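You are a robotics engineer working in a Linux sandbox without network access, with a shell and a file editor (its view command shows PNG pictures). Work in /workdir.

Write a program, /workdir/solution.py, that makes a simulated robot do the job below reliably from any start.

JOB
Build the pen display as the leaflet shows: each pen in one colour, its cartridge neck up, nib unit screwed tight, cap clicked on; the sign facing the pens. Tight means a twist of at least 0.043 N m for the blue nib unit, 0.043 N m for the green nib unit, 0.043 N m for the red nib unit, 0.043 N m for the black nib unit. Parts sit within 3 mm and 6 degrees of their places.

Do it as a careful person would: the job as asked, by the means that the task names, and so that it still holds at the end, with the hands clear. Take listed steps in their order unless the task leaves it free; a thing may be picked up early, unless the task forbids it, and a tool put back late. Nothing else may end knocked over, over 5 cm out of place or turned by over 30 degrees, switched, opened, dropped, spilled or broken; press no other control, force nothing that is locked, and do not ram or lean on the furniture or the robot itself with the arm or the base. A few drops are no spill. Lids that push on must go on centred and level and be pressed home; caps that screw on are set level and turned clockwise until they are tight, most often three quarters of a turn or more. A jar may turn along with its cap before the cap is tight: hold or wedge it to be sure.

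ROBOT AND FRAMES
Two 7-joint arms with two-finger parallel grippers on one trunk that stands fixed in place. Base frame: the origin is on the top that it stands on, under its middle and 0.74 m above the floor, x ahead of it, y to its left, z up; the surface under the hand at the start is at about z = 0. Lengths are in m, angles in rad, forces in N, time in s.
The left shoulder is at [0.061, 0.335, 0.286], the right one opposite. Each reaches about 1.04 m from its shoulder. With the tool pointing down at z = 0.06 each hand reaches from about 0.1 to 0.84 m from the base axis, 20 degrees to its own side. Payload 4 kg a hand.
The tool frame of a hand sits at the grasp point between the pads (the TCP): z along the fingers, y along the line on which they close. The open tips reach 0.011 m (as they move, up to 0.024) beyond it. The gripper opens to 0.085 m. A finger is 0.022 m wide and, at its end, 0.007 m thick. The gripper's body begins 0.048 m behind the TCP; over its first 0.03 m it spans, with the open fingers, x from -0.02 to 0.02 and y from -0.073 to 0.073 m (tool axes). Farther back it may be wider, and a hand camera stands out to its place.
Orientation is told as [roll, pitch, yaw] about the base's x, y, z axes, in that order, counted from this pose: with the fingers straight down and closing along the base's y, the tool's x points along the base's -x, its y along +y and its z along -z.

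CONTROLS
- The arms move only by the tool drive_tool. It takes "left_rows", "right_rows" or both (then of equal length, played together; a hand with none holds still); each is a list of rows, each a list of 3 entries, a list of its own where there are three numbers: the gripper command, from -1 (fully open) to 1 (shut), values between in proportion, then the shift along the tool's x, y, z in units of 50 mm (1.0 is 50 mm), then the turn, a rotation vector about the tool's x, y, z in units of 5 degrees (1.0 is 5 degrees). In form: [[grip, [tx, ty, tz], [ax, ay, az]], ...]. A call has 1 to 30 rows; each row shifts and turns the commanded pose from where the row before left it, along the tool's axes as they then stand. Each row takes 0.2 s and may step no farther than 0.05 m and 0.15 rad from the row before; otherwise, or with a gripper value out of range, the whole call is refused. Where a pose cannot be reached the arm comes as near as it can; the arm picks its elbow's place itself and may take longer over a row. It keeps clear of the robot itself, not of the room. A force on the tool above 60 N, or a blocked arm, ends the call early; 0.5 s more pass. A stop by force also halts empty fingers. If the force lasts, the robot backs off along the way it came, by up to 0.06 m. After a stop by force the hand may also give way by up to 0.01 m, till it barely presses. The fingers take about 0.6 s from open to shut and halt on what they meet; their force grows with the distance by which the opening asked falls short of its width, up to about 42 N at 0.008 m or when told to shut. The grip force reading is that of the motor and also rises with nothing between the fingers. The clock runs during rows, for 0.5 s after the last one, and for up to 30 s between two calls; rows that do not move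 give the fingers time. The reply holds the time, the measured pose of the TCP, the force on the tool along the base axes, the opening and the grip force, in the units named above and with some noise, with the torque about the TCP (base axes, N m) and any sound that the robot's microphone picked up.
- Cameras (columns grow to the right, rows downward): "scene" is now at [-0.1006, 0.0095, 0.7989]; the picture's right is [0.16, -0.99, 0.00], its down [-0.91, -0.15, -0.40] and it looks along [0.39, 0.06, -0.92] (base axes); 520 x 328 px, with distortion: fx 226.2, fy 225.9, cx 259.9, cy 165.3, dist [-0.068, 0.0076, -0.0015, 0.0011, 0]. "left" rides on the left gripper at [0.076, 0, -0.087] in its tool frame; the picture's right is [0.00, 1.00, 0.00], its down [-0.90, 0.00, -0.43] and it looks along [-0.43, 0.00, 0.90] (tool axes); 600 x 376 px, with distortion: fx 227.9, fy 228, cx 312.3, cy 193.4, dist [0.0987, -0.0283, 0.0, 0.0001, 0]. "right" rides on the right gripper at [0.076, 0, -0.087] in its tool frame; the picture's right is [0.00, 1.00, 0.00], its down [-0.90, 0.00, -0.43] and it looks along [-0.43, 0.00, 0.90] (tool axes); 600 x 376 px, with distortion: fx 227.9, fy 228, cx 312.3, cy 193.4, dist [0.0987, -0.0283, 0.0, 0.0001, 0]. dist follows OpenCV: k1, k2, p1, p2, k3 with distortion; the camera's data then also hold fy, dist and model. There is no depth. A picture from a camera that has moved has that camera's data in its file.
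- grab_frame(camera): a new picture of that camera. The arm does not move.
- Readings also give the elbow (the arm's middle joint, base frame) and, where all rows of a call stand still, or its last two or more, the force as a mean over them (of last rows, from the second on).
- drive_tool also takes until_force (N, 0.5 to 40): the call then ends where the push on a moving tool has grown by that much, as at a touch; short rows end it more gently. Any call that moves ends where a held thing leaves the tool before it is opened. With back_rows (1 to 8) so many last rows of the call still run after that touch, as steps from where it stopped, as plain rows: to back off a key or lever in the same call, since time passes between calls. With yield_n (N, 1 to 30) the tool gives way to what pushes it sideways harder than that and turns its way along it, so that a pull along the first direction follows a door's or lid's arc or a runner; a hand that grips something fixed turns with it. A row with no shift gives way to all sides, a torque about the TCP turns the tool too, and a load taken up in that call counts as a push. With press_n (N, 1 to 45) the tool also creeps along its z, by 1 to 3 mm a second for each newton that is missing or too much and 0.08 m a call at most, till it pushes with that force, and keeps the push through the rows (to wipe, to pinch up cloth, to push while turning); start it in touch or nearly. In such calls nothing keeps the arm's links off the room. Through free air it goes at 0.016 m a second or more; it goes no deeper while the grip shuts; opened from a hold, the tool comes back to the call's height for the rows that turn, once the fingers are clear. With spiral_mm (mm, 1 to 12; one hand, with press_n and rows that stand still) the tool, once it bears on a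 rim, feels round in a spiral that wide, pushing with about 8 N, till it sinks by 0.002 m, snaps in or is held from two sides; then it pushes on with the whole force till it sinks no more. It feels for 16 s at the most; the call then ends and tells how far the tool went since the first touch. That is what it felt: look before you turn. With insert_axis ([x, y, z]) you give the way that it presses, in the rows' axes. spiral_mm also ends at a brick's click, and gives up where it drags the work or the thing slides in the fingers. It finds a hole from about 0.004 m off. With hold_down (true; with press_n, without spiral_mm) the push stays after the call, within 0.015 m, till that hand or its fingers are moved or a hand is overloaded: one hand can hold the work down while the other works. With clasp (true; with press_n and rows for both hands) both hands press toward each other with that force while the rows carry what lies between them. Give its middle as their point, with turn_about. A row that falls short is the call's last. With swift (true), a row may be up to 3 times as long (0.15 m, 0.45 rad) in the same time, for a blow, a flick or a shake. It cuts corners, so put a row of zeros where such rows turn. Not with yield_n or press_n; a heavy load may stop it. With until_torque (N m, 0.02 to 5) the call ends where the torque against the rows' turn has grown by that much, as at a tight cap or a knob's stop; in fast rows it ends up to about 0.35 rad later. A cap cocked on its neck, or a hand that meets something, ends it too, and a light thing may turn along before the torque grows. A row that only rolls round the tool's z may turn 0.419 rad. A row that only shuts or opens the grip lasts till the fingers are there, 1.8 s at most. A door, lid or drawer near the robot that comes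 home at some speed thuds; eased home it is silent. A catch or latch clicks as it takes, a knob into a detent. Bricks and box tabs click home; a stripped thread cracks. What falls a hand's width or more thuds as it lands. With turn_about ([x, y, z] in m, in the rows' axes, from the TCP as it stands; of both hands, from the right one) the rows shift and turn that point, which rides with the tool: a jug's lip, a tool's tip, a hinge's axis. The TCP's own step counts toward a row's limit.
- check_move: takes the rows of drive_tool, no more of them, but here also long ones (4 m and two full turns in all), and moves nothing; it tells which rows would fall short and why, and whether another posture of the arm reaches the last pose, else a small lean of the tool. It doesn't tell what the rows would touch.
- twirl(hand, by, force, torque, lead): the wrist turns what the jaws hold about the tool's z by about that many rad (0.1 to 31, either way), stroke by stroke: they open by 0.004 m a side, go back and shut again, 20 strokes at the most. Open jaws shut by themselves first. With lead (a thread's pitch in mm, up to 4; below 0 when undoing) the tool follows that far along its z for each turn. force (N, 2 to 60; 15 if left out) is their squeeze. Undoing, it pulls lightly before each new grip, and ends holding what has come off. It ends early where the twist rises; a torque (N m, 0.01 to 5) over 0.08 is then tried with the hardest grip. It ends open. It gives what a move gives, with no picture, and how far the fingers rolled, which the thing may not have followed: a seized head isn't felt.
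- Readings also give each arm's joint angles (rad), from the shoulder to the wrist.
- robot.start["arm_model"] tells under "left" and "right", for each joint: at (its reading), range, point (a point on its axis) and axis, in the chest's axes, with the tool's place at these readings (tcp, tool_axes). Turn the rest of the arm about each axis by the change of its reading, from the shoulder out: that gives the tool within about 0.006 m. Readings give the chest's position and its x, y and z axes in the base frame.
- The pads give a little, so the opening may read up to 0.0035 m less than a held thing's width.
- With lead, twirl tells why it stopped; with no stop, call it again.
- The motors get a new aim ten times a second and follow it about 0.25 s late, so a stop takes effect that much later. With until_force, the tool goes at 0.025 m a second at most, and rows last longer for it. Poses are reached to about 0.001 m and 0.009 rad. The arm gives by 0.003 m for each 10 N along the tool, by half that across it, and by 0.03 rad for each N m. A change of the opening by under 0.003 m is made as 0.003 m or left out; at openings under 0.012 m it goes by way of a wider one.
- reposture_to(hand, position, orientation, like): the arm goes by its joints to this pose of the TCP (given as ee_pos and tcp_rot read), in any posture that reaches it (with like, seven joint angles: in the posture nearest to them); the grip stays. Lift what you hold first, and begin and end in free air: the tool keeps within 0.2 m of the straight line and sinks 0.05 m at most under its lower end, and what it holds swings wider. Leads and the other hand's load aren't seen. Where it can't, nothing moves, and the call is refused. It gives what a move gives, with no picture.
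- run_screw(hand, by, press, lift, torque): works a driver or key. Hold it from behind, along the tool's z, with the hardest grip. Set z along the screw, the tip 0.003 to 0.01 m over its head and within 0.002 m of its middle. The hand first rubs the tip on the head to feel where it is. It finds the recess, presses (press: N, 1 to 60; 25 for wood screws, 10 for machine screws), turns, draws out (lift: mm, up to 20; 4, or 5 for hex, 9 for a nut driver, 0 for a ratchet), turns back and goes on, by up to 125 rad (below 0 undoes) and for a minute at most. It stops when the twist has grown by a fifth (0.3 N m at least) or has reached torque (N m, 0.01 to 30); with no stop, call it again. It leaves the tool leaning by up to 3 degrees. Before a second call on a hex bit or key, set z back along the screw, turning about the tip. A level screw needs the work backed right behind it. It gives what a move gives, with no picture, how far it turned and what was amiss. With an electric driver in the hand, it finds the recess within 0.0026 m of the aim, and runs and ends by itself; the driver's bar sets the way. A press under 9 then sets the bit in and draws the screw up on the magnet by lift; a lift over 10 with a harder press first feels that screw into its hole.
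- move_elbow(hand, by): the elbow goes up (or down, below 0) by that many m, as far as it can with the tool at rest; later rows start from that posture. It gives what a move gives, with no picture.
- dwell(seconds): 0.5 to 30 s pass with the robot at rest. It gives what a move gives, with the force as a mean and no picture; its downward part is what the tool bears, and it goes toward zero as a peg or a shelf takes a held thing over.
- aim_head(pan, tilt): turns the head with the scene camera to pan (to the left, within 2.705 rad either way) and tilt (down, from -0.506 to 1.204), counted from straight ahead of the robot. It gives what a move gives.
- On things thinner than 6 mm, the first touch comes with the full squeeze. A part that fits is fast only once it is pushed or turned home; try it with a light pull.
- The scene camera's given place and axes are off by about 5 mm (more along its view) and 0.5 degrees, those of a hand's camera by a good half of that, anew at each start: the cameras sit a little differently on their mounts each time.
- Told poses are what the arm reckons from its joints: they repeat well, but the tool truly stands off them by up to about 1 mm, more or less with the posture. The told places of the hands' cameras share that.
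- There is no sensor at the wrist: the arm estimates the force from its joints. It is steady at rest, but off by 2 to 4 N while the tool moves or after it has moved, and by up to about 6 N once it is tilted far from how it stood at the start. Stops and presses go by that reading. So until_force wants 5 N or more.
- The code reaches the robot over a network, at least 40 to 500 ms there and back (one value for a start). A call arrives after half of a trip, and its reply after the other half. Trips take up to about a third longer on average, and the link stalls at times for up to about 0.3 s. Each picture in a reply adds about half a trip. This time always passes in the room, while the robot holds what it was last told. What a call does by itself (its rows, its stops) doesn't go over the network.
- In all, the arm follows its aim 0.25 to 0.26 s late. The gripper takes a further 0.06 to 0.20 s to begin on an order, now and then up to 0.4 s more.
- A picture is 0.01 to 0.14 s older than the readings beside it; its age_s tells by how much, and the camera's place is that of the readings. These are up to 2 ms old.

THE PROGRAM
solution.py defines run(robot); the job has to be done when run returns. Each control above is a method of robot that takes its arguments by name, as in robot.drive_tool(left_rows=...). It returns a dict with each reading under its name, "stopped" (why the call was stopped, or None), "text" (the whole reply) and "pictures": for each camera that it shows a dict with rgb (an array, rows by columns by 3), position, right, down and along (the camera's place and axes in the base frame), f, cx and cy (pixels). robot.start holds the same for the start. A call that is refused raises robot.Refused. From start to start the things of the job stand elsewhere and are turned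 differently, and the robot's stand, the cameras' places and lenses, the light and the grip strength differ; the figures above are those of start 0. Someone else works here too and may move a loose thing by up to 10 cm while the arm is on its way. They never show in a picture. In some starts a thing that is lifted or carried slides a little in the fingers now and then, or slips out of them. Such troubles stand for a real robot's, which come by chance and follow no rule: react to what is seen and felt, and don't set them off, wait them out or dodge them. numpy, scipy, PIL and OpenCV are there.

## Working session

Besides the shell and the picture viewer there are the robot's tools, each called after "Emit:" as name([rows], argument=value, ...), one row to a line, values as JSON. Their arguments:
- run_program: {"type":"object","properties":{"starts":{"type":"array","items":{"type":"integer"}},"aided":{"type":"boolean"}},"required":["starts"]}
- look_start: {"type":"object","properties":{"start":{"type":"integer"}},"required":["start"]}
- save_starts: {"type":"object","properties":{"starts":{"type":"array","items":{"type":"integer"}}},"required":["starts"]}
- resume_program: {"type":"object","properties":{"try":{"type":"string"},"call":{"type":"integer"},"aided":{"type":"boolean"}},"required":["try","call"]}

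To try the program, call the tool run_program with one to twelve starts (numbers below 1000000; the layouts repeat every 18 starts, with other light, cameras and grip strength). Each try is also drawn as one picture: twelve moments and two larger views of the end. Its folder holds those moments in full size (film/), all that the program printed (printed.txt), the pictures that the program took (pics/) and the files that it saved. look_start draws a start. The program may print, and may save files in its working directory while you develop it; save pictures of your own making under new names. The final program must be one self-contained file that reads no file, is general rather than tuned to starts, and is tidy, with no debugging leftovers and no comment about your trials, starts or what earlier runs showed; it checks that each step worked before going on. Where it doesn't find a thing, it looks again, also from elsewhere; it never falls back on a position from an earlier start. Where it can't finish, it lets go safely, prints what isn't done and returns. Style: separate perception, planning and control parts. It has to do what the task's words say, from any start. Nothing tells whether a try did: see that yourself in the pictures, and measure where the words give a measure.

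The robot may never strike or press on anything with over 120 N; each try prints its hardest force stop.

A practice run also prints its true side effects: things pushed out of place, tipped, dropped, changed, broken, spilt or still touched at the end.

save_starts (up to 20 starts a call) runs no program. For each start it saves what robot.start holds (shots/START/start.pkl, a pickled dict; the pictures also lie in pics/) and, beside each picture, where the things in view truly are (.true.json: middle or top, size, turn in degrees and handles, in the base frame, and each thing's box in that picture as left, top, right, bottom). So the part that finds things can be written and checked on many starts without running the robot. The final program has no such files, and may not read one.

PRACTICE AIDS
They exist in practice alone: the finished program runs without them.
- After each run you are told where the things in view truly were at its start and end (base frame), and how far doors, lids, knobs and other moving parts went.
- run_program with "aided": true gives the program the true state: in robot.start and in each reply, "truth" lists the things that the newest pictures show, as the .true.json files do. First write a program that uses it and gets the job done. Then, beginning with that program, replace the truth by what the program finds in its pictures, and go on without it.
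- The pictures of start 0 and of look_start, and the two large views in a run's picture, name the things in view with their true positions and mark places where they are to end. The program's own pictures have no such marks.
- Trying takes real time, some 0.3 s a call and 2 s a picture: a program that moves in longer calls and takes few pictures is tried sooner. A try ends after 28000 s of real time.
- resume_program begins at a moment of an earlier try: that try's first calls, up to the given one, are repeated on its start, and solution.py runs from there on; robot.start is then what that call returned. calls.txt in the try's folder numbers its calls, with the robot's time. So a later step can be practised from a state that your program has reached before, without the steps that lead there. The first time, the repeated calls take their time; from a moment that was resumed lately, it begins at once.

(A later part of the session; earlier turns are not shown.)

```bash
cd /workdir; cat dev/src/54_skills.py
```

```text
HOVER, ASIDE = 30 * MM, 22 * MM                 # where a part waits, over and beside its seat, for a last look
WELL_IN, JUST_IN = 6.9 * MM, 10 * MM            # how far above its seat a part that has gone in may come to a stop
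SNUG, POOR = 1.5 * MM, 16                       # the room and the cost at which a grasp becomes doubtful
ROLLING_PRELOAD = 3 * MM                        # the arm's give that bears on a part while it is rolled
TIGHT = 0.1                                     # N m, well over the 0.043 that is asked for
CLICK_FORCES = (12, 19, 26, 33, 40, 45, 45)     # N, tried in turn
THREAD_LEAD, THREAD_TURNS = 2 * MM, 3
PROBES = [0 * X] + [radius * MM * heading(angle * DEG) for radius, angles in (
    (1.2, (0, 180, 90, 270)), (1.9, (45, 225, 135, 315)), (2.8, (0, 180, 90, 270))) for angle in angles]


class Worker(Lookout):
    """The skills of the two hands."""

    def __init__(self, robot):
        super().__init__(robot)
        self.tried = {part: [] for part in self.scene.parts}    # the tool's poses that were used on each part
        self.disputed = set()                                   # parts for which the hand that comes next is to stay
        self.clicked, self.board_shifts_left = set(), 8

    def grasps(self, part, *ignored, hands=None):
        things = self.scene.known(part, *ignored)
        return plan_grasps(hands or self.hands, part, self.scene.seat(part), things, self.tried[part])

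    def approaches(self, part, *ignored, hands=None):
        """The best grasps of a part or, if it is hemmed in, every so often the best ways to draw it out."""
        grasps = self.grasps(part, *ignored, hands=hands)
        cramped = not grasps or (grasps[0].room < SNUG or grasps[0].cost > POOR) and len(self.tried[part]) % 3
        if cramped and axis(part.pose)[2] < 0.5 and part.kind is not SIGN:
            return plan_drags(hands or self.hands, part, self.scene.known(part, *ignored), self.tried[part]) or grasps
        return grasps

    def in_the_way(self, part):
        """A loose part that lies over a part's seat, or is easily taken and makes it hard to get at; or None."""
        def trouble(*ignored):
            return min((option.cost + 3 * isinstance(option, Drag) for option in self.approaches(part, *ignored)),
                       default=np.inf)

        def roomy(thing):
            return any(grasp.room >= SNUG for grasp in self.grasps(thing)[:1])

        over_seat = transform(self.scene.seat(part), np.outer(np.linspace(0, part.kind.length, 10), Z))
        for other in self.scene.loose():
            if other is not part and other.clearance(over_seat).min() < part.shape.high[0] + 8 * MM:
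                return other
        if roomy(part):
            return None
        near = [other for other in self.scene.loose() if other is not part and other.kind is not SIGN
                and np.linalg.norm(other.centre - part.centre) < 0.07 and roomy(other)]
        troubles = {None: trouble() - 3, **{other: trouble(other) for other in near}} if near else {None: 0}
        return min(troubles, key=troubles.get)

    def spread(self, hand, approach):
        """Sets the opening that an approach needs, clear of all things."""
        gap = approach.grip.opening if isinstance(approach, Grasp) else 0
        if clearance(transform(hand.pose, tool_points(round(gap / MM), False)), self.scene.known(), AMPLE) < AMPLE:
            hand.rise(STAND_OFF)
        hand.open(gap)

    def come_near(self, hand, outer, inner):
        """Goes to a pose in front of a part, unless the hand is about there already; False if there is no way."""
        there = hand.off(outer) < 12 * MM and hand.can_follow(interpolate(hand.pose, inner))
        return there or self.reach(hand, outer, [inner])

    def scout(self, hand, options, part, spot):
        """Brings a hand in front of a spot at a part and looks afresh at what lies there.

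        Gives the views, or none if all of the hand's approaches are out of reach.
        """
        side = origin(options[0].stand_off @ CAMERA_IN_TOOL) - spot
        views = [] if part.carrier else self.look(hand, [spot], 0.17, [side])
        if not any(self.reach(hand, option.stand_off, [option.tool]) for option in options if option.hand is hand):
            return []
        views.append(hand.view())
        self.scene.review(spot, views, part)
        return views

    def pick(self, part):
        """Goes near a part and looks at it afresh; then picks it up, or else makes room around it."""
        options = self.approaches(part)
        if (not options or options[0].cost > POOR or len(self.tried[part]) > 4) and self.shift_board(part):
            return None
        if not options:
            self.scene.doubt(part)
            self.look_around(part.last_seen)
            raise Setback(f'no way was found to take hold of the {part.name}')
        hand = options[0].hand
        self.park(hand.other)
        self.spread(hand, options[0])
        if not (views := self.scout(hand, options, part, part.centre)):
            self.tried[part] += [option.tool for option in options if option.hand is hand][:4]
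            raise Setback(f'there was no way to the {part.name}')
        if not self.scene.confirm(part, views):
            self.look_around(part.last_seen)
            raise Setback(f'the {part.name} was not where it had been seen')
        first, options = options[0], self.approaches(part, hands=[hand] if part in self.disputed else None)
        for option in options:
            handy = option.hand is hand and option.cost < options[0].cost + 4
            if handy and self.come_near(hand, option.stand_off, option.tool):
                self.tried[part].append(option.tool)
                self.spread(hand, option)
                return self.take(part, option) if isinstance(option, Grasp) else self.draw_out(part, option)
        self.tried[part].append(first.tool)
        self.disputed.add(part)
        raise Setback(f'the {part.name} called for another approach')

    def take(self, part, grasp):
        """Closes the fingers on a part, checks its width and lifts it."""
        hand, tool, grip = grasp.hand, grasp.tool, grasp.grip
        note('take', part.name, hand.name, grasp.cost, grasp.room / MM, grip.cost, grip.opening / MM)  # DEV
        hand.settle(tool @ shift(-Z * 35 * MM), axis(tool))
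        if hand.feel(tool, 8) and distance(hand.pose, tool) > 2 * MM:
            hand.withdraw()
            self.look_around(part.centre)
            raise Setback(f'the fingers met something on the way to the {part.name}')
        hand.open(0)
        note('shut', hand.gap / MM, grip.width / MM, origin(inverse(tool) @ hand.pose) / MM)  # DEV
        if not max(grip.width - 5.7 * MM, EMPTY_GAP) < hand.gap < grip.width + 5.7 * MM:
            hand.open(grip.opening)
            hand.withdraw()
            self.scene.doubt(part)
            self.look_around(part.last_seen)
            raise Setback(f'the fingers did not close on the {part.name}')
        way_out = axis(part.pose) if axis(part.pose)[2] > 0.9 else -axis(tool)
        part.put(hand.pose @ gripped(inverse(hand.pose) @ part.pose, part.kind, hand.gap), hand)
        hand.held = part
        self.scene.doubts[part].clear()
        hand.line(shift(0.09 * way_out) @ hand.pose, 0.02)

    def draw_out(self, part, drag):
        """Rolls or pushes a part that lies against something toward the open."""
        hand, tool = drag.hand, drag.tool
        hand.settle(tool @ shift(-Z * 14 * MM), axis(tool))
        for _ in range(2):
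            touched = hand.feel(tool @ shift(Z * 8 * MM * drag.rolling))
            if down := origin(inverse(tool) @ hand.pose)[2] > -3 * MM:
                break
        note('drag', part.name, hand.name, drag.rolling, drag.cost, drag.move / MM, touched, origin(inverse(tool) @ hand.pose) / MM)  # DEV
        if down and touched >= drag.rolling:
            hand.line(hand.pose @ shift(Z * ROLLING_PRELOAD * drag.rolling))
            hand.line(shift(drag.stroke) @ hand.pose, 2.5 * MM, until_force=15)
            part.put(shift(drag.move / 2) @ part.pose)
        hand.withdraw()
        part.lose()
        self.look_around(part.last_seen)

    def shift_board(self, part):
        """Slides the peg board a little away from a part that it hems in; False if that can't be done."""
        def plan(hands):
            return plan_board_shifts(hands, part, board, self.board_home, scene.known(part, board))

        scene, board = self.scene, self.scene.board
        if not self.board_shifts_left or part.carrier or rides(part, board) or not (options := plan(self.hands)):
            return False
        self.board_shifts_left -= 1
        hand = options[0].hand
        self.park(hand.other)
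        if not self.scout(hand, options, part, transform(options[0].tool, fingertip(PEG_WIDTH) * Z)):
            return False
        drag = next((drag for drag in plan([hand]) if self.come_near(hand, drag.stand_off, drag.tool)), None)
        if drag is None:
            return False
        hand.open(PEG_GAP)
        hand.settle(drag.tool @ shift(-Z * 20 * MM))
        hand.feel(drag.tool, 8)
        if distance(hand.pose, drag.tool) < 3 * MM:
            hand.open(0)
        start = hand.pose
        if abs(hand.gap - PEG_WIDTH) < 3 * MM:
            hand.line(shift(drag.stroke) @ start, 2.5 * MM, until_force=15)
            for thing in [other for other in scene.loose() if rides(other, board)] + [board]:
                thing.put(shift((origin(hand.pose) - origin(start)) * [1, 1, 0]) @ thing.pose)
        note('board', hand.name, hand.gap / MM, drag.move / MM, (origin(hand.pose) - origin(start)) / MM)  # DEV
        moved = distance(hand.pose, start) > 5 * MM
        hand.open(PEG_GAP)
        hand.withdraw()
        part.lose()
        self.look_around(part.last_seen)
        if not moved:
            raise Setback('the peg board did not move')
        return True

    def hand_over(self, giver):
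        """Passes a part that is held from the side to the other hand, which takes it by its upper end."""
        part, taker = giver.held, giver.other
        self.look_across(giver)
        if (relative := takeover(part.kind, part.place, giver.gap)) is None:
            return
        width = top_grip(part.kind)[1]
        taker.withdraw()
        taker.open(width + 14 * MM)
        if not self.reach(giver, offering(giver)):
            raise Setback(f'the {part.name} could not be held out')
        tools = sorted((giver.pose @ relative @ turn(Z * roll) for roll in (0, np.pi)),
                       key=lambda tool: awkwardness(taker, tool))
        tool = next((tool for tool in tools if self.reach(taker, tool @ shift(-Z * 0.065), [tool])), None)
        if tool is None:
            raise Setback(f'the {taker.name} hand could not get to the {part.name}')
        taker.settle(tool @ shift(-Z * 38 * MM), axis(tool))
        if taker.feel(tool, 8) and distance(taker.pose, tool) > 5 * MM:
            taker.withdraw()
            raise Setback(f'the {taker.name} hand met something on the way to the {part.name}')
        taker.open(0)
        note('shut', taker.gap / MM, width / MM, origin(inverse(tool) @ taker.pose) / MM)  # DEV
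        if not width - 4 * MM < taker.gap < width + 5.7 * MM:
            taker.open(width + 14 * MM)
            taker.withdraw()
            raise Setback(f'the {taker.name} hand did not get hold of the {part.name}')
        part.put(taker.pose @ gripped(inverse(taker.pose) @ part.pose, part.kind, taker.gap), taker)
        giver.held, taker.held = None, part
        giver.open(giver.gap + 25 * MM)
        giver.withdraw()

    def set_down(self, hand):
        """Puts what a hand holds down on a free bit of the table."""
        part = hand.held
        self.park(hand.other)
        for tool in free_places(hand, self.scene.known(part)):
            if self.reach(hand, shift(Z * STAND_OFF) @ tool, [tool]):
                hand.line(shift(Z * 15 * MM) @ tool)
                hand.feel(shift(-Z * 4 * MM) @ tool)
                part.put(part.pose)
                hand.open(hand.gap + 14 * MM)
                hand.withdraw()
                return
        raise Setback(f'there was no free place for the {part.name}')

    def put_away(self, hand):
        """Frees a hand. The sign goes back into the rack: on the table it would fall flat and be lost."""
        part, rack = hand.held, self.scene.rack
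        if part.kind is not SIGN:
            return self.set_down(hand)
        self.look_across(hand)
        self.park(hand.other)
        tools = [slot @ inverse(part.place) for slot, carrier in self.scene.usual_places(part) if carrier is rack]
        tool = min(tools, key=lambda tool: constraint(hand, tool))
        if not self.reach(hand, shift(Z * STAND_OFF) @ tool, [tool]):
            raise Setback(f'there was no way back to the rack for the {part.name}')
        self.lower_into_slot(hand, shift(Z * (RACK_TOP - RACK_FLOOR - SIGN.entry + SIGN.seat)) @ tool)
        if hand.above(tool) > JUST_IN / 2:
            hand.rise(STAND_OFF)
            raise Setback(f'the {part.name} did not go back into the rack')
        part.put(tool @ part.place, rack)
        hand.open(hand.gap + 12 * MM)
        hand.withdraw()

    def hover(self, hands, part, place, opening):
        """Brings a hand over a seat as if it held the part at a place in its fingers, and looks at the seat afresh.

        Gives the hand, its view, and the pose in which it would have the part at the seat.
        """
        scene, kind = self.scene, part.kind
        above = shift(Z * (kind.entry - kind.seat + HOVER))
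        for hand, yaw in seatings(hands, kind, scene.seat(part), place, opening, scene.known(part)):
            self.park(hand.other)
            tool = scene.seat(part) @ turn(Z * yaw) @ inverse(place)
            if any(self.reach(hand, above @ tool @ shift(Y * aside), [tool]) for aside in (ASIDE, -ASIDE, 0)):
                view = hand.view()
                if not scene.follow(scene.stand, [view]):
                    self.recover_stand()
                    raise Setback('the stand was not where it had been seen')
                if kind in (CARTRIDGE, NIB, CAP):
                    scene.follow_barrel(part.colour, view)
                fresh = scene.seat(part) @ turn(Z * yaw) @ inverse(place)
                note('hover', hand.name, (origin(fresh) - origin(tool)) / MM)  # DEV
                if distance(fresh, tool) > 10 * MM:
                    raise Setback('the stand had been moved')
                return hand, view, fresh
        raise Setback(f'there was no way to the place of the {part.name}')

    def set_in(self, hand):
        """Lowers the part that a hand holds upright into its seat and lets go of it."""
        part, kind = hand.held, hand.held.kind
        part.place = gripped(part.place, kind, hand.gap, (-1) ** len(self.tried[part]))
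        for _ in range(3):
            self.inspect(hand)
            _, view, tool = self.hover([hand], part, part.place, hand.gap + 12 * MM)
            seat = tool @ part.place
            if kind is SIGN or confirm_held(part, view):
                break
        tool, hand.heard = seat @ inverse(part.place), ''
        self.tried[part].append(tool)
        self.scene.delivered.add(part)
        if kind is SIGN:
            self.lower_into_slot(hand, tool)
        else:
            hand.settle(shift(Z * (kind.entry - kind.seat + 4 * MM)) @ tool)
            (self.lower_into_hole if kind in (BARREL, BOTTLE) else self.lower_onto_pen)(hand, tool)
        if hand.above(tool) > JUST_IN:
            hand.rise(kind.entry - kind.seat + HOVER - hand.above(tool))
            raise Setback(f'the {part.name} did not go in')
        if 'snap' in hand.heard:
            self.clicked.add(part)
        part.put(shift(Z * THREAD_LEAD * THREAD_TURNS * (kind is NIB)) @ self.scene.seat(part), self.scene.stand)
        hand.open(hand.gap + 12 * MM)
        hand.withdraw()

    @staticmethod
    def lower_into_hole(hand, tool):
        """Feels a part down into a hole of the stand, and rubs round for the hole if it lands on the rim."""
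        hand.feel(shift(-Z * 3 * MM) @ tool)
        note('lowered', hand.held.name, (origin(hand.pose) - origin(tool)) / MM, hand.gap / MM)  # DEV
        if hand.above(tool) > JUST_IN:
            hand.wait(2, press_n=8, spiral_mm=3, insert_axis=(-hand.pose[2, :3]).tolist())
            note('spiral', (origin(hand.pose) - origin(tool)) / MM)  # DEV

    @staticmethod
    def lower_onto_pen(hand, tool):
        """Feels a part down onto a pen, spot by spot until it goes in, or else where it went deepest.

        The pen would lean along with rubbing, so the part is lifted between tries. A cartridge is only tried on
        its barrel's rim: farther out it could go down beside the barrel.
        """
        def goes_in(aside):
            if heights:
                hand.rise(4 * MM)
                hand.line(shift(aside + Z * (hand.above(tool) + 2 * MM)) @ tool)
            hand.feel(shift(aside - Z * 3 * MM) @ tool)
            note('lowered', hand.held.name, aside / MM, (origin(hand.pose) - origin(tool)) / MM)  # DEV
            heights.append(hand.above(tool))
            return heights[-1] < enough

        kind, heights = hand.held.kind, []
        spots, enough = (PROBES[:5], kind.entry - kind.seat - 4 * MM) if kind is CARTRIDGE else (PROBES, WELL_IN)
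        if not any(map(goes_in, spots)) and min(heights) < JUST_IN:
            goes_in(spots[np.argmin(heights)])

    def lower_into_slot(self, hand, tool):
        """Leads the sign into its slot by one lower corner, and levels it with that corner at the slot's end."""
        def at(*way):
            return corner_first(tool @ sign.place, *way) @ inverse(sign.place)

        def room(pose):
            body = transform(pose, tool_points(3, False))
            return min(hand.arm.ease(pose), clearance(body, self.scene.known(sign), 0.03))

        sign = hand.held
        side = max((1, -1), key=lambda side: room(at(side, 15, 0, -8, 15)))
        hand.settle(at(side, 15, 0, -8, 26))
        for across in (0, 0.9, -0.9, 1.7, -1.7, 0.4, -0.4, 2.5, -2.5, 3.3, -3.3):
            if across:
                hand.rise(4 * MM)
                hand.line(at(side, 15, across, -8, 27))
            hand.feel(at(side, 15, across, -8, 14))
            note('corner', side, across, (origin(hand.pose) - origin(at(side, 15, 0, -8, 0))) / MM)  # DEV
            if hand.above(at(side, 15, across, -8, 14)) < 4 * MM:
                levelling = zip((12, 9, 6, 4, 2, 0), (-5, -2, 0, 1, 1.5, 1.5))
                hand.move([at(side, tilt, across, along, 14) for tilt, along in levelling], until_force=12)
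                note('levelled', (origin(hand.pose) - origin(tool)) / MM, rotation_of(inverse(tool) @ hand.pose) / DEG)  # DEV
                hand.feel(at(side, 0, across, 0.5, -3), 8)
                note('lowered', (origin(hand.pose) - origin(tool)) / MM)  # DEV
                break

    def screw(self, nib):
        """Screws a nib unit that sits on its barrel tight: until the twist has risen twice in a row."""
        grip, width = top_grip(NIB)
        hand, _, tool = self.hover(self.hands, nib, inverse(grip), width + 12 * MM)
        hand.open(width + 12 * MM)
        height = origin(nib.pose)[2] - origin(self.scene.seat(nib))[2]
        hand.settle(shift(Z * (height + 25 * MM)) @ tool)
        if hand.feel(shift(Z * height) @ tool, 8) and hand.above(tool) > height + 3 * MM:
            hand.withdraw()
            raise Setback(f'the fingers met something on the way to the {nib.name}')
        nib.put(self.scene.seat(nib), self.scene.stand)
        stops, left = 0, 2 * np.pi * THREAD_TURNS + 2
        for _ in range(6):
            reply = hand.call('twirl', hand=hand.name, by=max(left, 3), force=20, torque=TIGHT, lead=THREAD_LEAD / MM)
            rolled, twisted = reply['fingers rolled'], 'twist' in (reply['stopped'] or '')
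            note('twirl', rolled, reply['stopped'], hand.gap / MM, (origin(hand.pose) - origin(tool)) / MM)  # DEV
            left, stops = left - rolled, (stops + 1 if rolled < 0.5 else 1) * twisted
            if stops == 2 or hand.gap < width + 4 * MM:
                break
        hand.command = 1 - 2 * hand.gap / OPEN_GAP
        hand.withdraw()
        if hand.gap < width + 4 * MM:
            self.scene.doubt(nib)
        if stops < 2:
            raise Setback(f'the {nib.name} did not come tight')

    def press(self, part):
        """Feels for a part's top with the shut fingertips and presses it home, a cap until it clicks."""
        place = inverse(pose_along(Z * (part.kind.length + fingertip(0)), -Z, Y))
        hand, _, tool = self.hover(self.hands, part, place, 0)
        hand.open(0)
        hand.settle(shift(Z * (JUST_IN + 4 * MM)) @ tool)
        hand.heard = ''
        hand.feel(shift(-Z * 8 * MM) @ tool)
        if hand.above(tool) < -5 * MM:
            hand.rise(STAND_OFF)
            self.scene.doubt(part)
            raise Setback(f'the {part.name} was not felt in its place')
        clicks = part.kind is CAP and part not in self.clicked
        for force in CLICK_FORCES if clicks else CLICK_FORCES[:1]:
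            if 'snap' not in hand.heard and (clicks or hand.above(tool) > 2 * MM):
                hand.move([shift(Z * hand.above(tool)) @ tool] * 8, press_n=force)
                note('press', force, hand.heard, (origin(hand.pose) - origin(tool)) / MM)  # DEV
        height = hand.above(tool)
        note('pressed', part.name, height / MM)  # DEV
        if 'snap' in hand.heard:
            self.clicked.add(part)
        hand.rise(STAND_OFF)
        if height > 3 * MM or part.kind is CAP and part not in self.clicked:
            raise Setback(f'the {part.name} did not go home')
```

```bash
cd /workdir; cat dev/src/60_job.py; cat dev/lg.sh; W=170 dev/lg.sh 039_start220 700 790
```

```text
# ======================================================================================================
# The job
# ======================================================================================================

PATIENCE = 40                       # the most steps spent on one part
MISHAPS = (Setback, ValueError)     # a step fails, or nothing can be worked out from its pictures
OPEN, FASTENED, DOUBTED, DONE = range(4)


class Job:
    """Works through the leaflet's steps in their order, and checks each before the next.

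    A part is open until it is fastened in its place, and done once it is seen there. If it isn't seen it is
    doubted, until the fingers have found it there.
    """

    def __init__(self, robot):
        self.worker = Worker(robot)
        self.scene = self.worker.scene
        self.stage = dict.fromkeys(self.scene.parts, OPEN)
        self.effort = dict.fromkeys(self.scene.parts, 0)
        self.setbacks_in_a_row = 0

    def advance(self, part):
        """Takes the next step toward having a part in its place."""
        worker, hand = self.worker, part.carrier
        if burdened := [other for other in worker.hands if other.held not in (None, part)]:
            worker.put_away(burdened[0])
        elif part.place is None:
            if not worker.search(part):
                self.effort[part] += PATIENCE // 5
                raise Setback(f'the {part.name} was not found')
        elif part.carrier is self.scene.stand and not self.scene.backward(part):
            (worker.screw if part.kind is NIB else worker.press)(part)
            self.stage[part] = DONE if self.stage[part] == DOUBTED else FASTENED
        elif hand not in worker.hands:
            worker.pick(worker.in_the_way(part) or part)
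        elif self.setbacks_in_a_row % 6 == 5:
            worker.put_away(hand)
        elif upright_in_hand(part.place) and can_seat(hand, part.kind, self.scene.seat(part), part.place):
            worker.set_in(hand)
            self.stage[part] = FASTENED if part.kind in (BARREL, BOTTLE, SIGN) or part in worker.clicked else OPEN
        elif not upright_in_hand(part.place) and takeover(part.kind, part.place, hand.gap) is not None:
            worker.hand_over(hand)
        else:
            worker.put_away(hand)

    def urgency(self, part):
        """A part in hand or on the stand comes first, then one just lost, then the one that is easiest to grasp."""
        if part.place is None:
            return 30 + 3 * self.effort[part] if part.last_seen is None else 0
        if part.carrier is self.scene.stand or part.carrier in self.worker.hands:
            return -1
        return min((grasp.cost for grasp in self.worker.grasps(part)), default=25) + 3 * max(self.effort[part] - 2, 0)

    def check(self, parts):
        """Looks at a step's parts from several sides, first from the front."""
        scene = self.scene
        middle = np.mean([transform(scene.seat(part), part.kind.length * Z) for part in parts], axis=0)
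        sides = np.array([-Y, -X, Y, X]) @ scene.stand.pose[:3, :3].T
        views = self.worker.look(self.worker.nearest_hand(middle), middle + 0.04 * sides[:3], 0.17, 0.07 * sides[1:])
        if not scene.follow(scene.stand, views):
            self.worker.recover_stand()
            raise Setback('the stand was not where it had been seen')
        if scene.sign in parts:
            scene.heed_print(views)
        for part in parts:
            self.stage[part] = OPEN if scene.backward(part) else DONE if scene.shows_seated(part, views) else DOUBTED

    def complete(self, kind):
        """Carries out one step of the leaflet; False if the patience with a part has run out."""
        while parts := [part for part in self.scene.parts if part.kind is kind and self.stage[part] != DONE]:
            checkpoint(self)  # DEV
            left = [part for part in parts if self.stage[part] != FASTENED]
            part = min(left, key=self.urgency) if left else parts[0]
            self.effort[part] += 1
            if self.effort[part] > PATIENCE:
                return False
            try:
                note('==', part.name if left else 'check', self.effort[part])  # DEV
                if self.setbacks_in_a_row % 4 == 2:
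                    self.worker.regroup()
                if left:
                    self.advance(part)
                else:
                    self.check(parts)
                self.setbacks_in_a_row = 0
            except MISHAPS as setback:
                print(f'Setback: {setback}.')
                if not isinstance(setback, Setback): note('ERROR', traceback.format_exc())  # DEV
                self.setbacks_in_a_row += 1
        return True

    def carry_out(self):
        """Surveys the table and works through the steps, as far as that can be done."""
        for aside in (0, 0.05, -0.05):
            try:
                if resumed(self): break  # DEV
                self.worker.survey(aside)
                break
            except MISHAPS as setback:
                print(f'Setback: {setback}.')
        else:
            return
        for kind in LEAFLET_STEPS:
            if not self.complete(kind):
                return

    def wind_up(self):
        """Puts down whatever is still held, takes the hands clear and tells what isn't done."""
        for hand in sorted(self.worker.hands, key=lambda hand: not hand.held):
            for free in (self.worker.put_away, self.worker.put_away, self.worker.set_down, self.worker.set_down):
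                try:
                    if hand.held:
                        free(hand)
                    self.worker.park(hand)
                    break
                except MISHAPS as setback:
                    print(f'Setback: {setback}.')
        missing = [part.name + ' (set in, but not checked)' * (self.stage[part] == FASTENED)
                   for part in self.scene.parts if self.stage[part] != DONE]
        print('Not done: ' + ', '.join(missing) + '.' if missing else 'The display is built.')


def run(robot):
    robot = watched(robot)  # DEV
    job = Job(robot)
    job.carry_out()
    job.wind_up()
#!/bin/bash
# lg.sh RUN from to [pattern to drop]
awk -v a=${2:-0} -v b=${3:-99999} '$1+0>=a && $1+0<=b && $2 ~ /^[0-9.]+$/' /workdir/runs/$1/log.txt | grep -Ev "${4:-settle|follow|move_elbow}" | sed -E 's/ +/ /g; s/\[ /[/g; s/ \]/]/g' | cut -c1-${W:-150}
 702 1090.7 twirl 17.98 None 19.20 [0.77 0.07 0.69]
 703 1121.5 twirl 2.41 the twist at the wrist rose to the torque asked for 19.20 [-0.13 1.17 0.29]
 704 1138.6 twirl 0.04 the twist at the wrist rose to the torque asked for 19.20 [-0.13 1.47 -0.11]
 705 1140.9 == red nib unit 1
 718 1168.7 confirm red nib unit 2 0.73 True at [401.16 -573.87 6.04] tilt 101
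 720 1170.8 take red nib unit right 3.73 3.28 3.35 33.20
 726 1179.3 shut 0.00 17.20 [1.53 0.35 -7.36]
 746 1203.7 found red nib unit 0.64 at [403.98 -572.73 6.76] tilt 100
 746 1203.7 PRINT Setback: the fingers did not close on the red nib unit.
 746 1203.7 == red nib unit 2
 757 1219.0 confirm red nib unit 2 0.68 True at [403.93 -572.82 6.24] tilt 100
 758 1219.0 take red nib unit right 3.78 3.10 3.35 33.20
 782 1251.8 PRINT Setback: the fingers met something on the way to the red nib unit.
 782 1251.8 == red nib unit 3
 783 1255.5 ! left reposture_to []
 786 1262.0 ! right reposture_to []
```

```bash
cd /workdir; W=200 dev/lg.sh 039_start220 718 900 'xxxx' | head -90; sed -n 1,80p dev/rv.py
```

```text
 718 1168.7 follow peg board 0.93 [-0.42 -0.43 -0.06]
 718 1168.7 confirm red nib unit 2 0.73 True at [401.16 -573.87 6.04] tilt 101
 720 1170.8 take red nib unit right 3.73 3.28 3.35 33.20
 721 1171.7 settle [-0.39 0.22 -0.57] [0.03 0.27 0.13]
 722 1172.6 settle [-0.11 -0.57 0.04] [-0.21 -0.25 0.04]
 723 1173.6 settle [0.66 0.2 0.39] [0.46 -0.06 0.09]
 724 1174.5 settle [-0.54 0.45 0.05] [-0.05 0.18 0.06]
 726 1179.3 shut 0.00 17.20 [1.53 0.35 -7.36]
 744 1202.5 ! right move_elbow ['right hand out of reach, approached as far as the arm can: row 1']
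 746 1203.7 follow peg board 0.95 [0.38 -0.07 -0.06]
 746 1203.7 found red nib unit 0.64 at [403.98 -572.73 6.76] tilt 100
 746 1203.7 PRINT Setback: the fingers did not close on the red nib unit.
 746 1203.7 == red nib unit 2
 750 1210.2 ! right move_elbow ['right hand out of reach, approached as far as the arm can: row 1']
 755 1217.8 ! right move_elbow ['right hand out of reach, approached as far as the arm can: row 1']
 757 1219.0 follow peg board 0.93 [-0.51 0.22 -0.3]
 757 1219.0 confirm red nib unit 2 0.68 True at [403.93 -572.82 6.24] tilt 100
 758 1219.0 take red nib unit right 3.78 3.10 3.35 33.20
 759 1220.7 settle [-0.04 0.07 -0.27] [0.3 0.09 0.2]
 760 1221.5 settle [-0.39 0.24 0.24] [-0.16 0.26 -0.35]
 761 1222.5 settle [0.19 -0.12 -0.32] [-0.38 -0.22 0.09]
 762 1223.4 settle [-0.23 0.51 1.14] [0.25 0.07 0.08]
 780 1250.7 ! right move_elbow ['right hand out of reach, approached as far as the arm can: row 1']
 782 1251.8 follow peg board 0.95 [0.51 -0.48 -0.01]
 782 1251.8 PRINT Setback: the fingers met something on the way to the red nib unit.
 782 1251.8 == red nib unit 3
 783 1255.5 ! left reposture_to []
 786 1262.0 ! right reposture_to []
 795 1274.7 follow peg board 0.94 [-0.21 0.18 0.04]
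 795 1274.7 confirm red nib unit 2 0.69 True at [403.71 -572.82 6.48] tilt 101
 796 1274.7 take red nib unit right 4.81 2.75 4.02 28.20
 797 1276.4 settle [0.07 -0.32 -0.48] [-0.13 0.02 0.29]
 798 1277.3 settle [-0.05 0.23 0.69] [-0.09 -0.09 -0.29]
 799 1278.3 settle [0.3 -0.03 -0.03] [-0.01 0.37 0.19]
 800 1279.2 settle [-0.16 -0.72 0.26] [0.33 -0.24 -0.26]
 819 1303.3 follow peg board 0.94 [0.21 0.01 -0.04]
 819 1303.3 PRINT Setback: the fingers met something on the way to the red nib unit.
 819 1303.3 == red nib unit 4
 823 1309.8 ! right move_elbow ['right hand out of reach, approached as far as the arm can: row 1']
 828 1316.9 ! right move_elbow ['right hand out of reach, approached as far as the arm can: row 1']
 830 1318.1 follow peg board 0.94 [-0.36 0.34 -0.37]
 830 1318.1 confirm red nib unit 2 0.71 True at [404.16 -572.92 6.2] tilt 100
 831 1318.1 take red nib unit right 4.78 2.77 4.02 28.20
 832 1320.0 settle [-0.38 -0.08 -0.] [0.15 0.44 0.14]
 833 1320.8 settle [0.08 0.82 0.36] [0.01 -0.04 0.06]
 834 1321.8 settle [0.44 -0.86 -0.26] [0.01 -0.04 0.06]
 835 1322.8 settle [0.13 0.33 0.32] [-0.06 -0.18 -0.41]
 853 1347.8 ! right move_elbow ['right hand out of reach, approached as far as the arm can: row 1']
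 855 1348.9 follow peg board 0.94 [0.34 -0.54 0.08]
 855 1348.9 PRINT Setback: the fingers met something on the way to the red nib unit.
 855 1348.9 == red nib unit 5
 864 1366.5 ! right move_elbow ['right hand out of reach, approached as far as the arm can: row 1']
 866 1367.7 follow peg board 0.93 [-0.23 0.53 -0.14]
 866 1367.7 confirm red nib unit 2 0.69 True at [404.07 -572.77 6.55] tilt 100
 867 1367.7 take red nib unit right 4.94 2.96 4.10 24.20
 868 1369.6 settle [0.25 -0.8 -0.52] [-0.18 -0.12 -0.25]
 869 1370.5 settle [-0.13 1.13 0.74] [-0.18 -0.12 0.26]
 870 1371.5 settle [-0.5 -0.79 -0.91] [0.26 0.15 -0.17]
 871 1372.3 settle [1.19 0.16 0.69] [0.15 0.11 -0.04]
 885 1392.6 ! right move_elbow ['right hand out of reach, approached as far as the arm can: row 1']
 890 1399.6 ! right move_elbow ['right hand out of reach, approached as far as the arm can: row 1']
 892 1400.8 follow peg board 0.95 [0.21 -0.56 -0.07]
 892 1400.8 PRINT Setback: the fingers met something on the way to the red nib unit.
 892 1400.8 == blue nib unit 1
 896 1413.5 ! right move_elbow ['right hand out of reach, approached as far as the arm can: row 1']
"""run viewer helpers"""
exec(open('/workdir/dev/lib.py').read())
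class H:
    def can_follow(s,p): return True
    def __init__(s,name,pose,gap,joints,model):
        s.name,s.pose,s.gap,s.joints=name,pose,gap,joints; s.side=1 if name=='left' else -1; s.held=None
        s.arm=Arm(model['arm_model'][name],np.array(model['chest position'])); s.home=pose_along([.33,s.side*.3,.36],-Z,X)
class Run:
    def __init__(s,name):
        s.dir=f'/workdir/runs/{name}'; s.st=pickle.load(open(s.dir+'/state.pkl','rb')); s.V={v[0]:v for v in s.st['views']}
    def scene(s,call,state=None):
        _,cam,pic,hands,snap=s.V[call]; snap=state or snap
        sc=Scene(); hs={n:H(n,*v,s.st['model']) for n,v in hands.items()}; by={t.name:t for t in sc.things}; by.update(hs)
        for n,(place,carrier,seen) in snap['things'].items(): by[n].place,by[n].carrier,by[n].last_seen=place,by.get(carrier),seen
        for n,h in hs.items(): h.held=by.get(snap['hands'][n][3]); h.other=hs['left' if n=='right' else 'right']
        sc.hands=hs; sc.by=by; sc.truth=snap['truth']; return sc
    def view(s,call):
        _,cam,pic,hands,snap=s.V[call]
        F=sorted(glob.glob(s.dir+'/pics/*.png'),key=lambda f:int(os.path.basename(f).split('_')[0])); n0=os.path.basename(F[0]).split('_')[0]
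        F=[f for f in F if not os.path.basename(f).startswith('000_')][-len(s.V):]; f=[F[sorted(s.V).index(call)]]; assert cam in f[0]
        rgb=cv2.imread(f[0])[:,:,::-1].copy(); m=Mount(); m.correction,m.calibrated=s.st['views'][-1][4]['hands'][cam][:2]
        o='left' if cam=='right' else 'right'
        v=View({**pic,'rgb':rgb},m,[hands[cam][:2],hands[o][:2]]); v.rgb=rgb; v.cam=cam; v.call=call; return v
    def show(s,call,at=None,size=60,sc=5,items=None,after=False):
        v=s.view(call); S=s.scene(call,s.st['states'][min(k for k in s.st['states'] if k>=call)] if after else None)
        if items is None: items=[(t.shape,t.pose) for t in S.known() if t.shape is not MAST and (t.centre-v.eye)@axis(v.pose)>0.05]
        im=draw(v,items,sc)
        if at is not None:
            P=S.by[at].centre if isinstance(at,str) and S.by[at].place is not None else S.by[at].last_seen if isinstance(at,str) else at
            x,y=np.clip(v.project(P),size,[600-size,376-size]).astype(int); im=im[(y-size)*sc:(y+size)*sc,(x-size)*sc:(x+size)*sc]
        return label(im,f'{call} {v.cam}')
if __name__=='__main__' and len(sys.argv)>2 and sys.argv[0].endswith('rv.py'):
    r=Run(sys.argv[1]); at=None if sys.argv[2]=='-' else sys.argv[2]; calls=[int(a) for a in sys.argv[3:]]
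    calls=[min(r.V,key=lambda k:(abs(k-c),k)) for c in calls]
    sheet([r.show(c,at,sc=4,size=55) if at else r.show(c,sc=1 if len(calls)>4 else 2 if len(calls)<3 else 1) for c in calls],4 if at else 3 if len(calls)>2 else 1)
```

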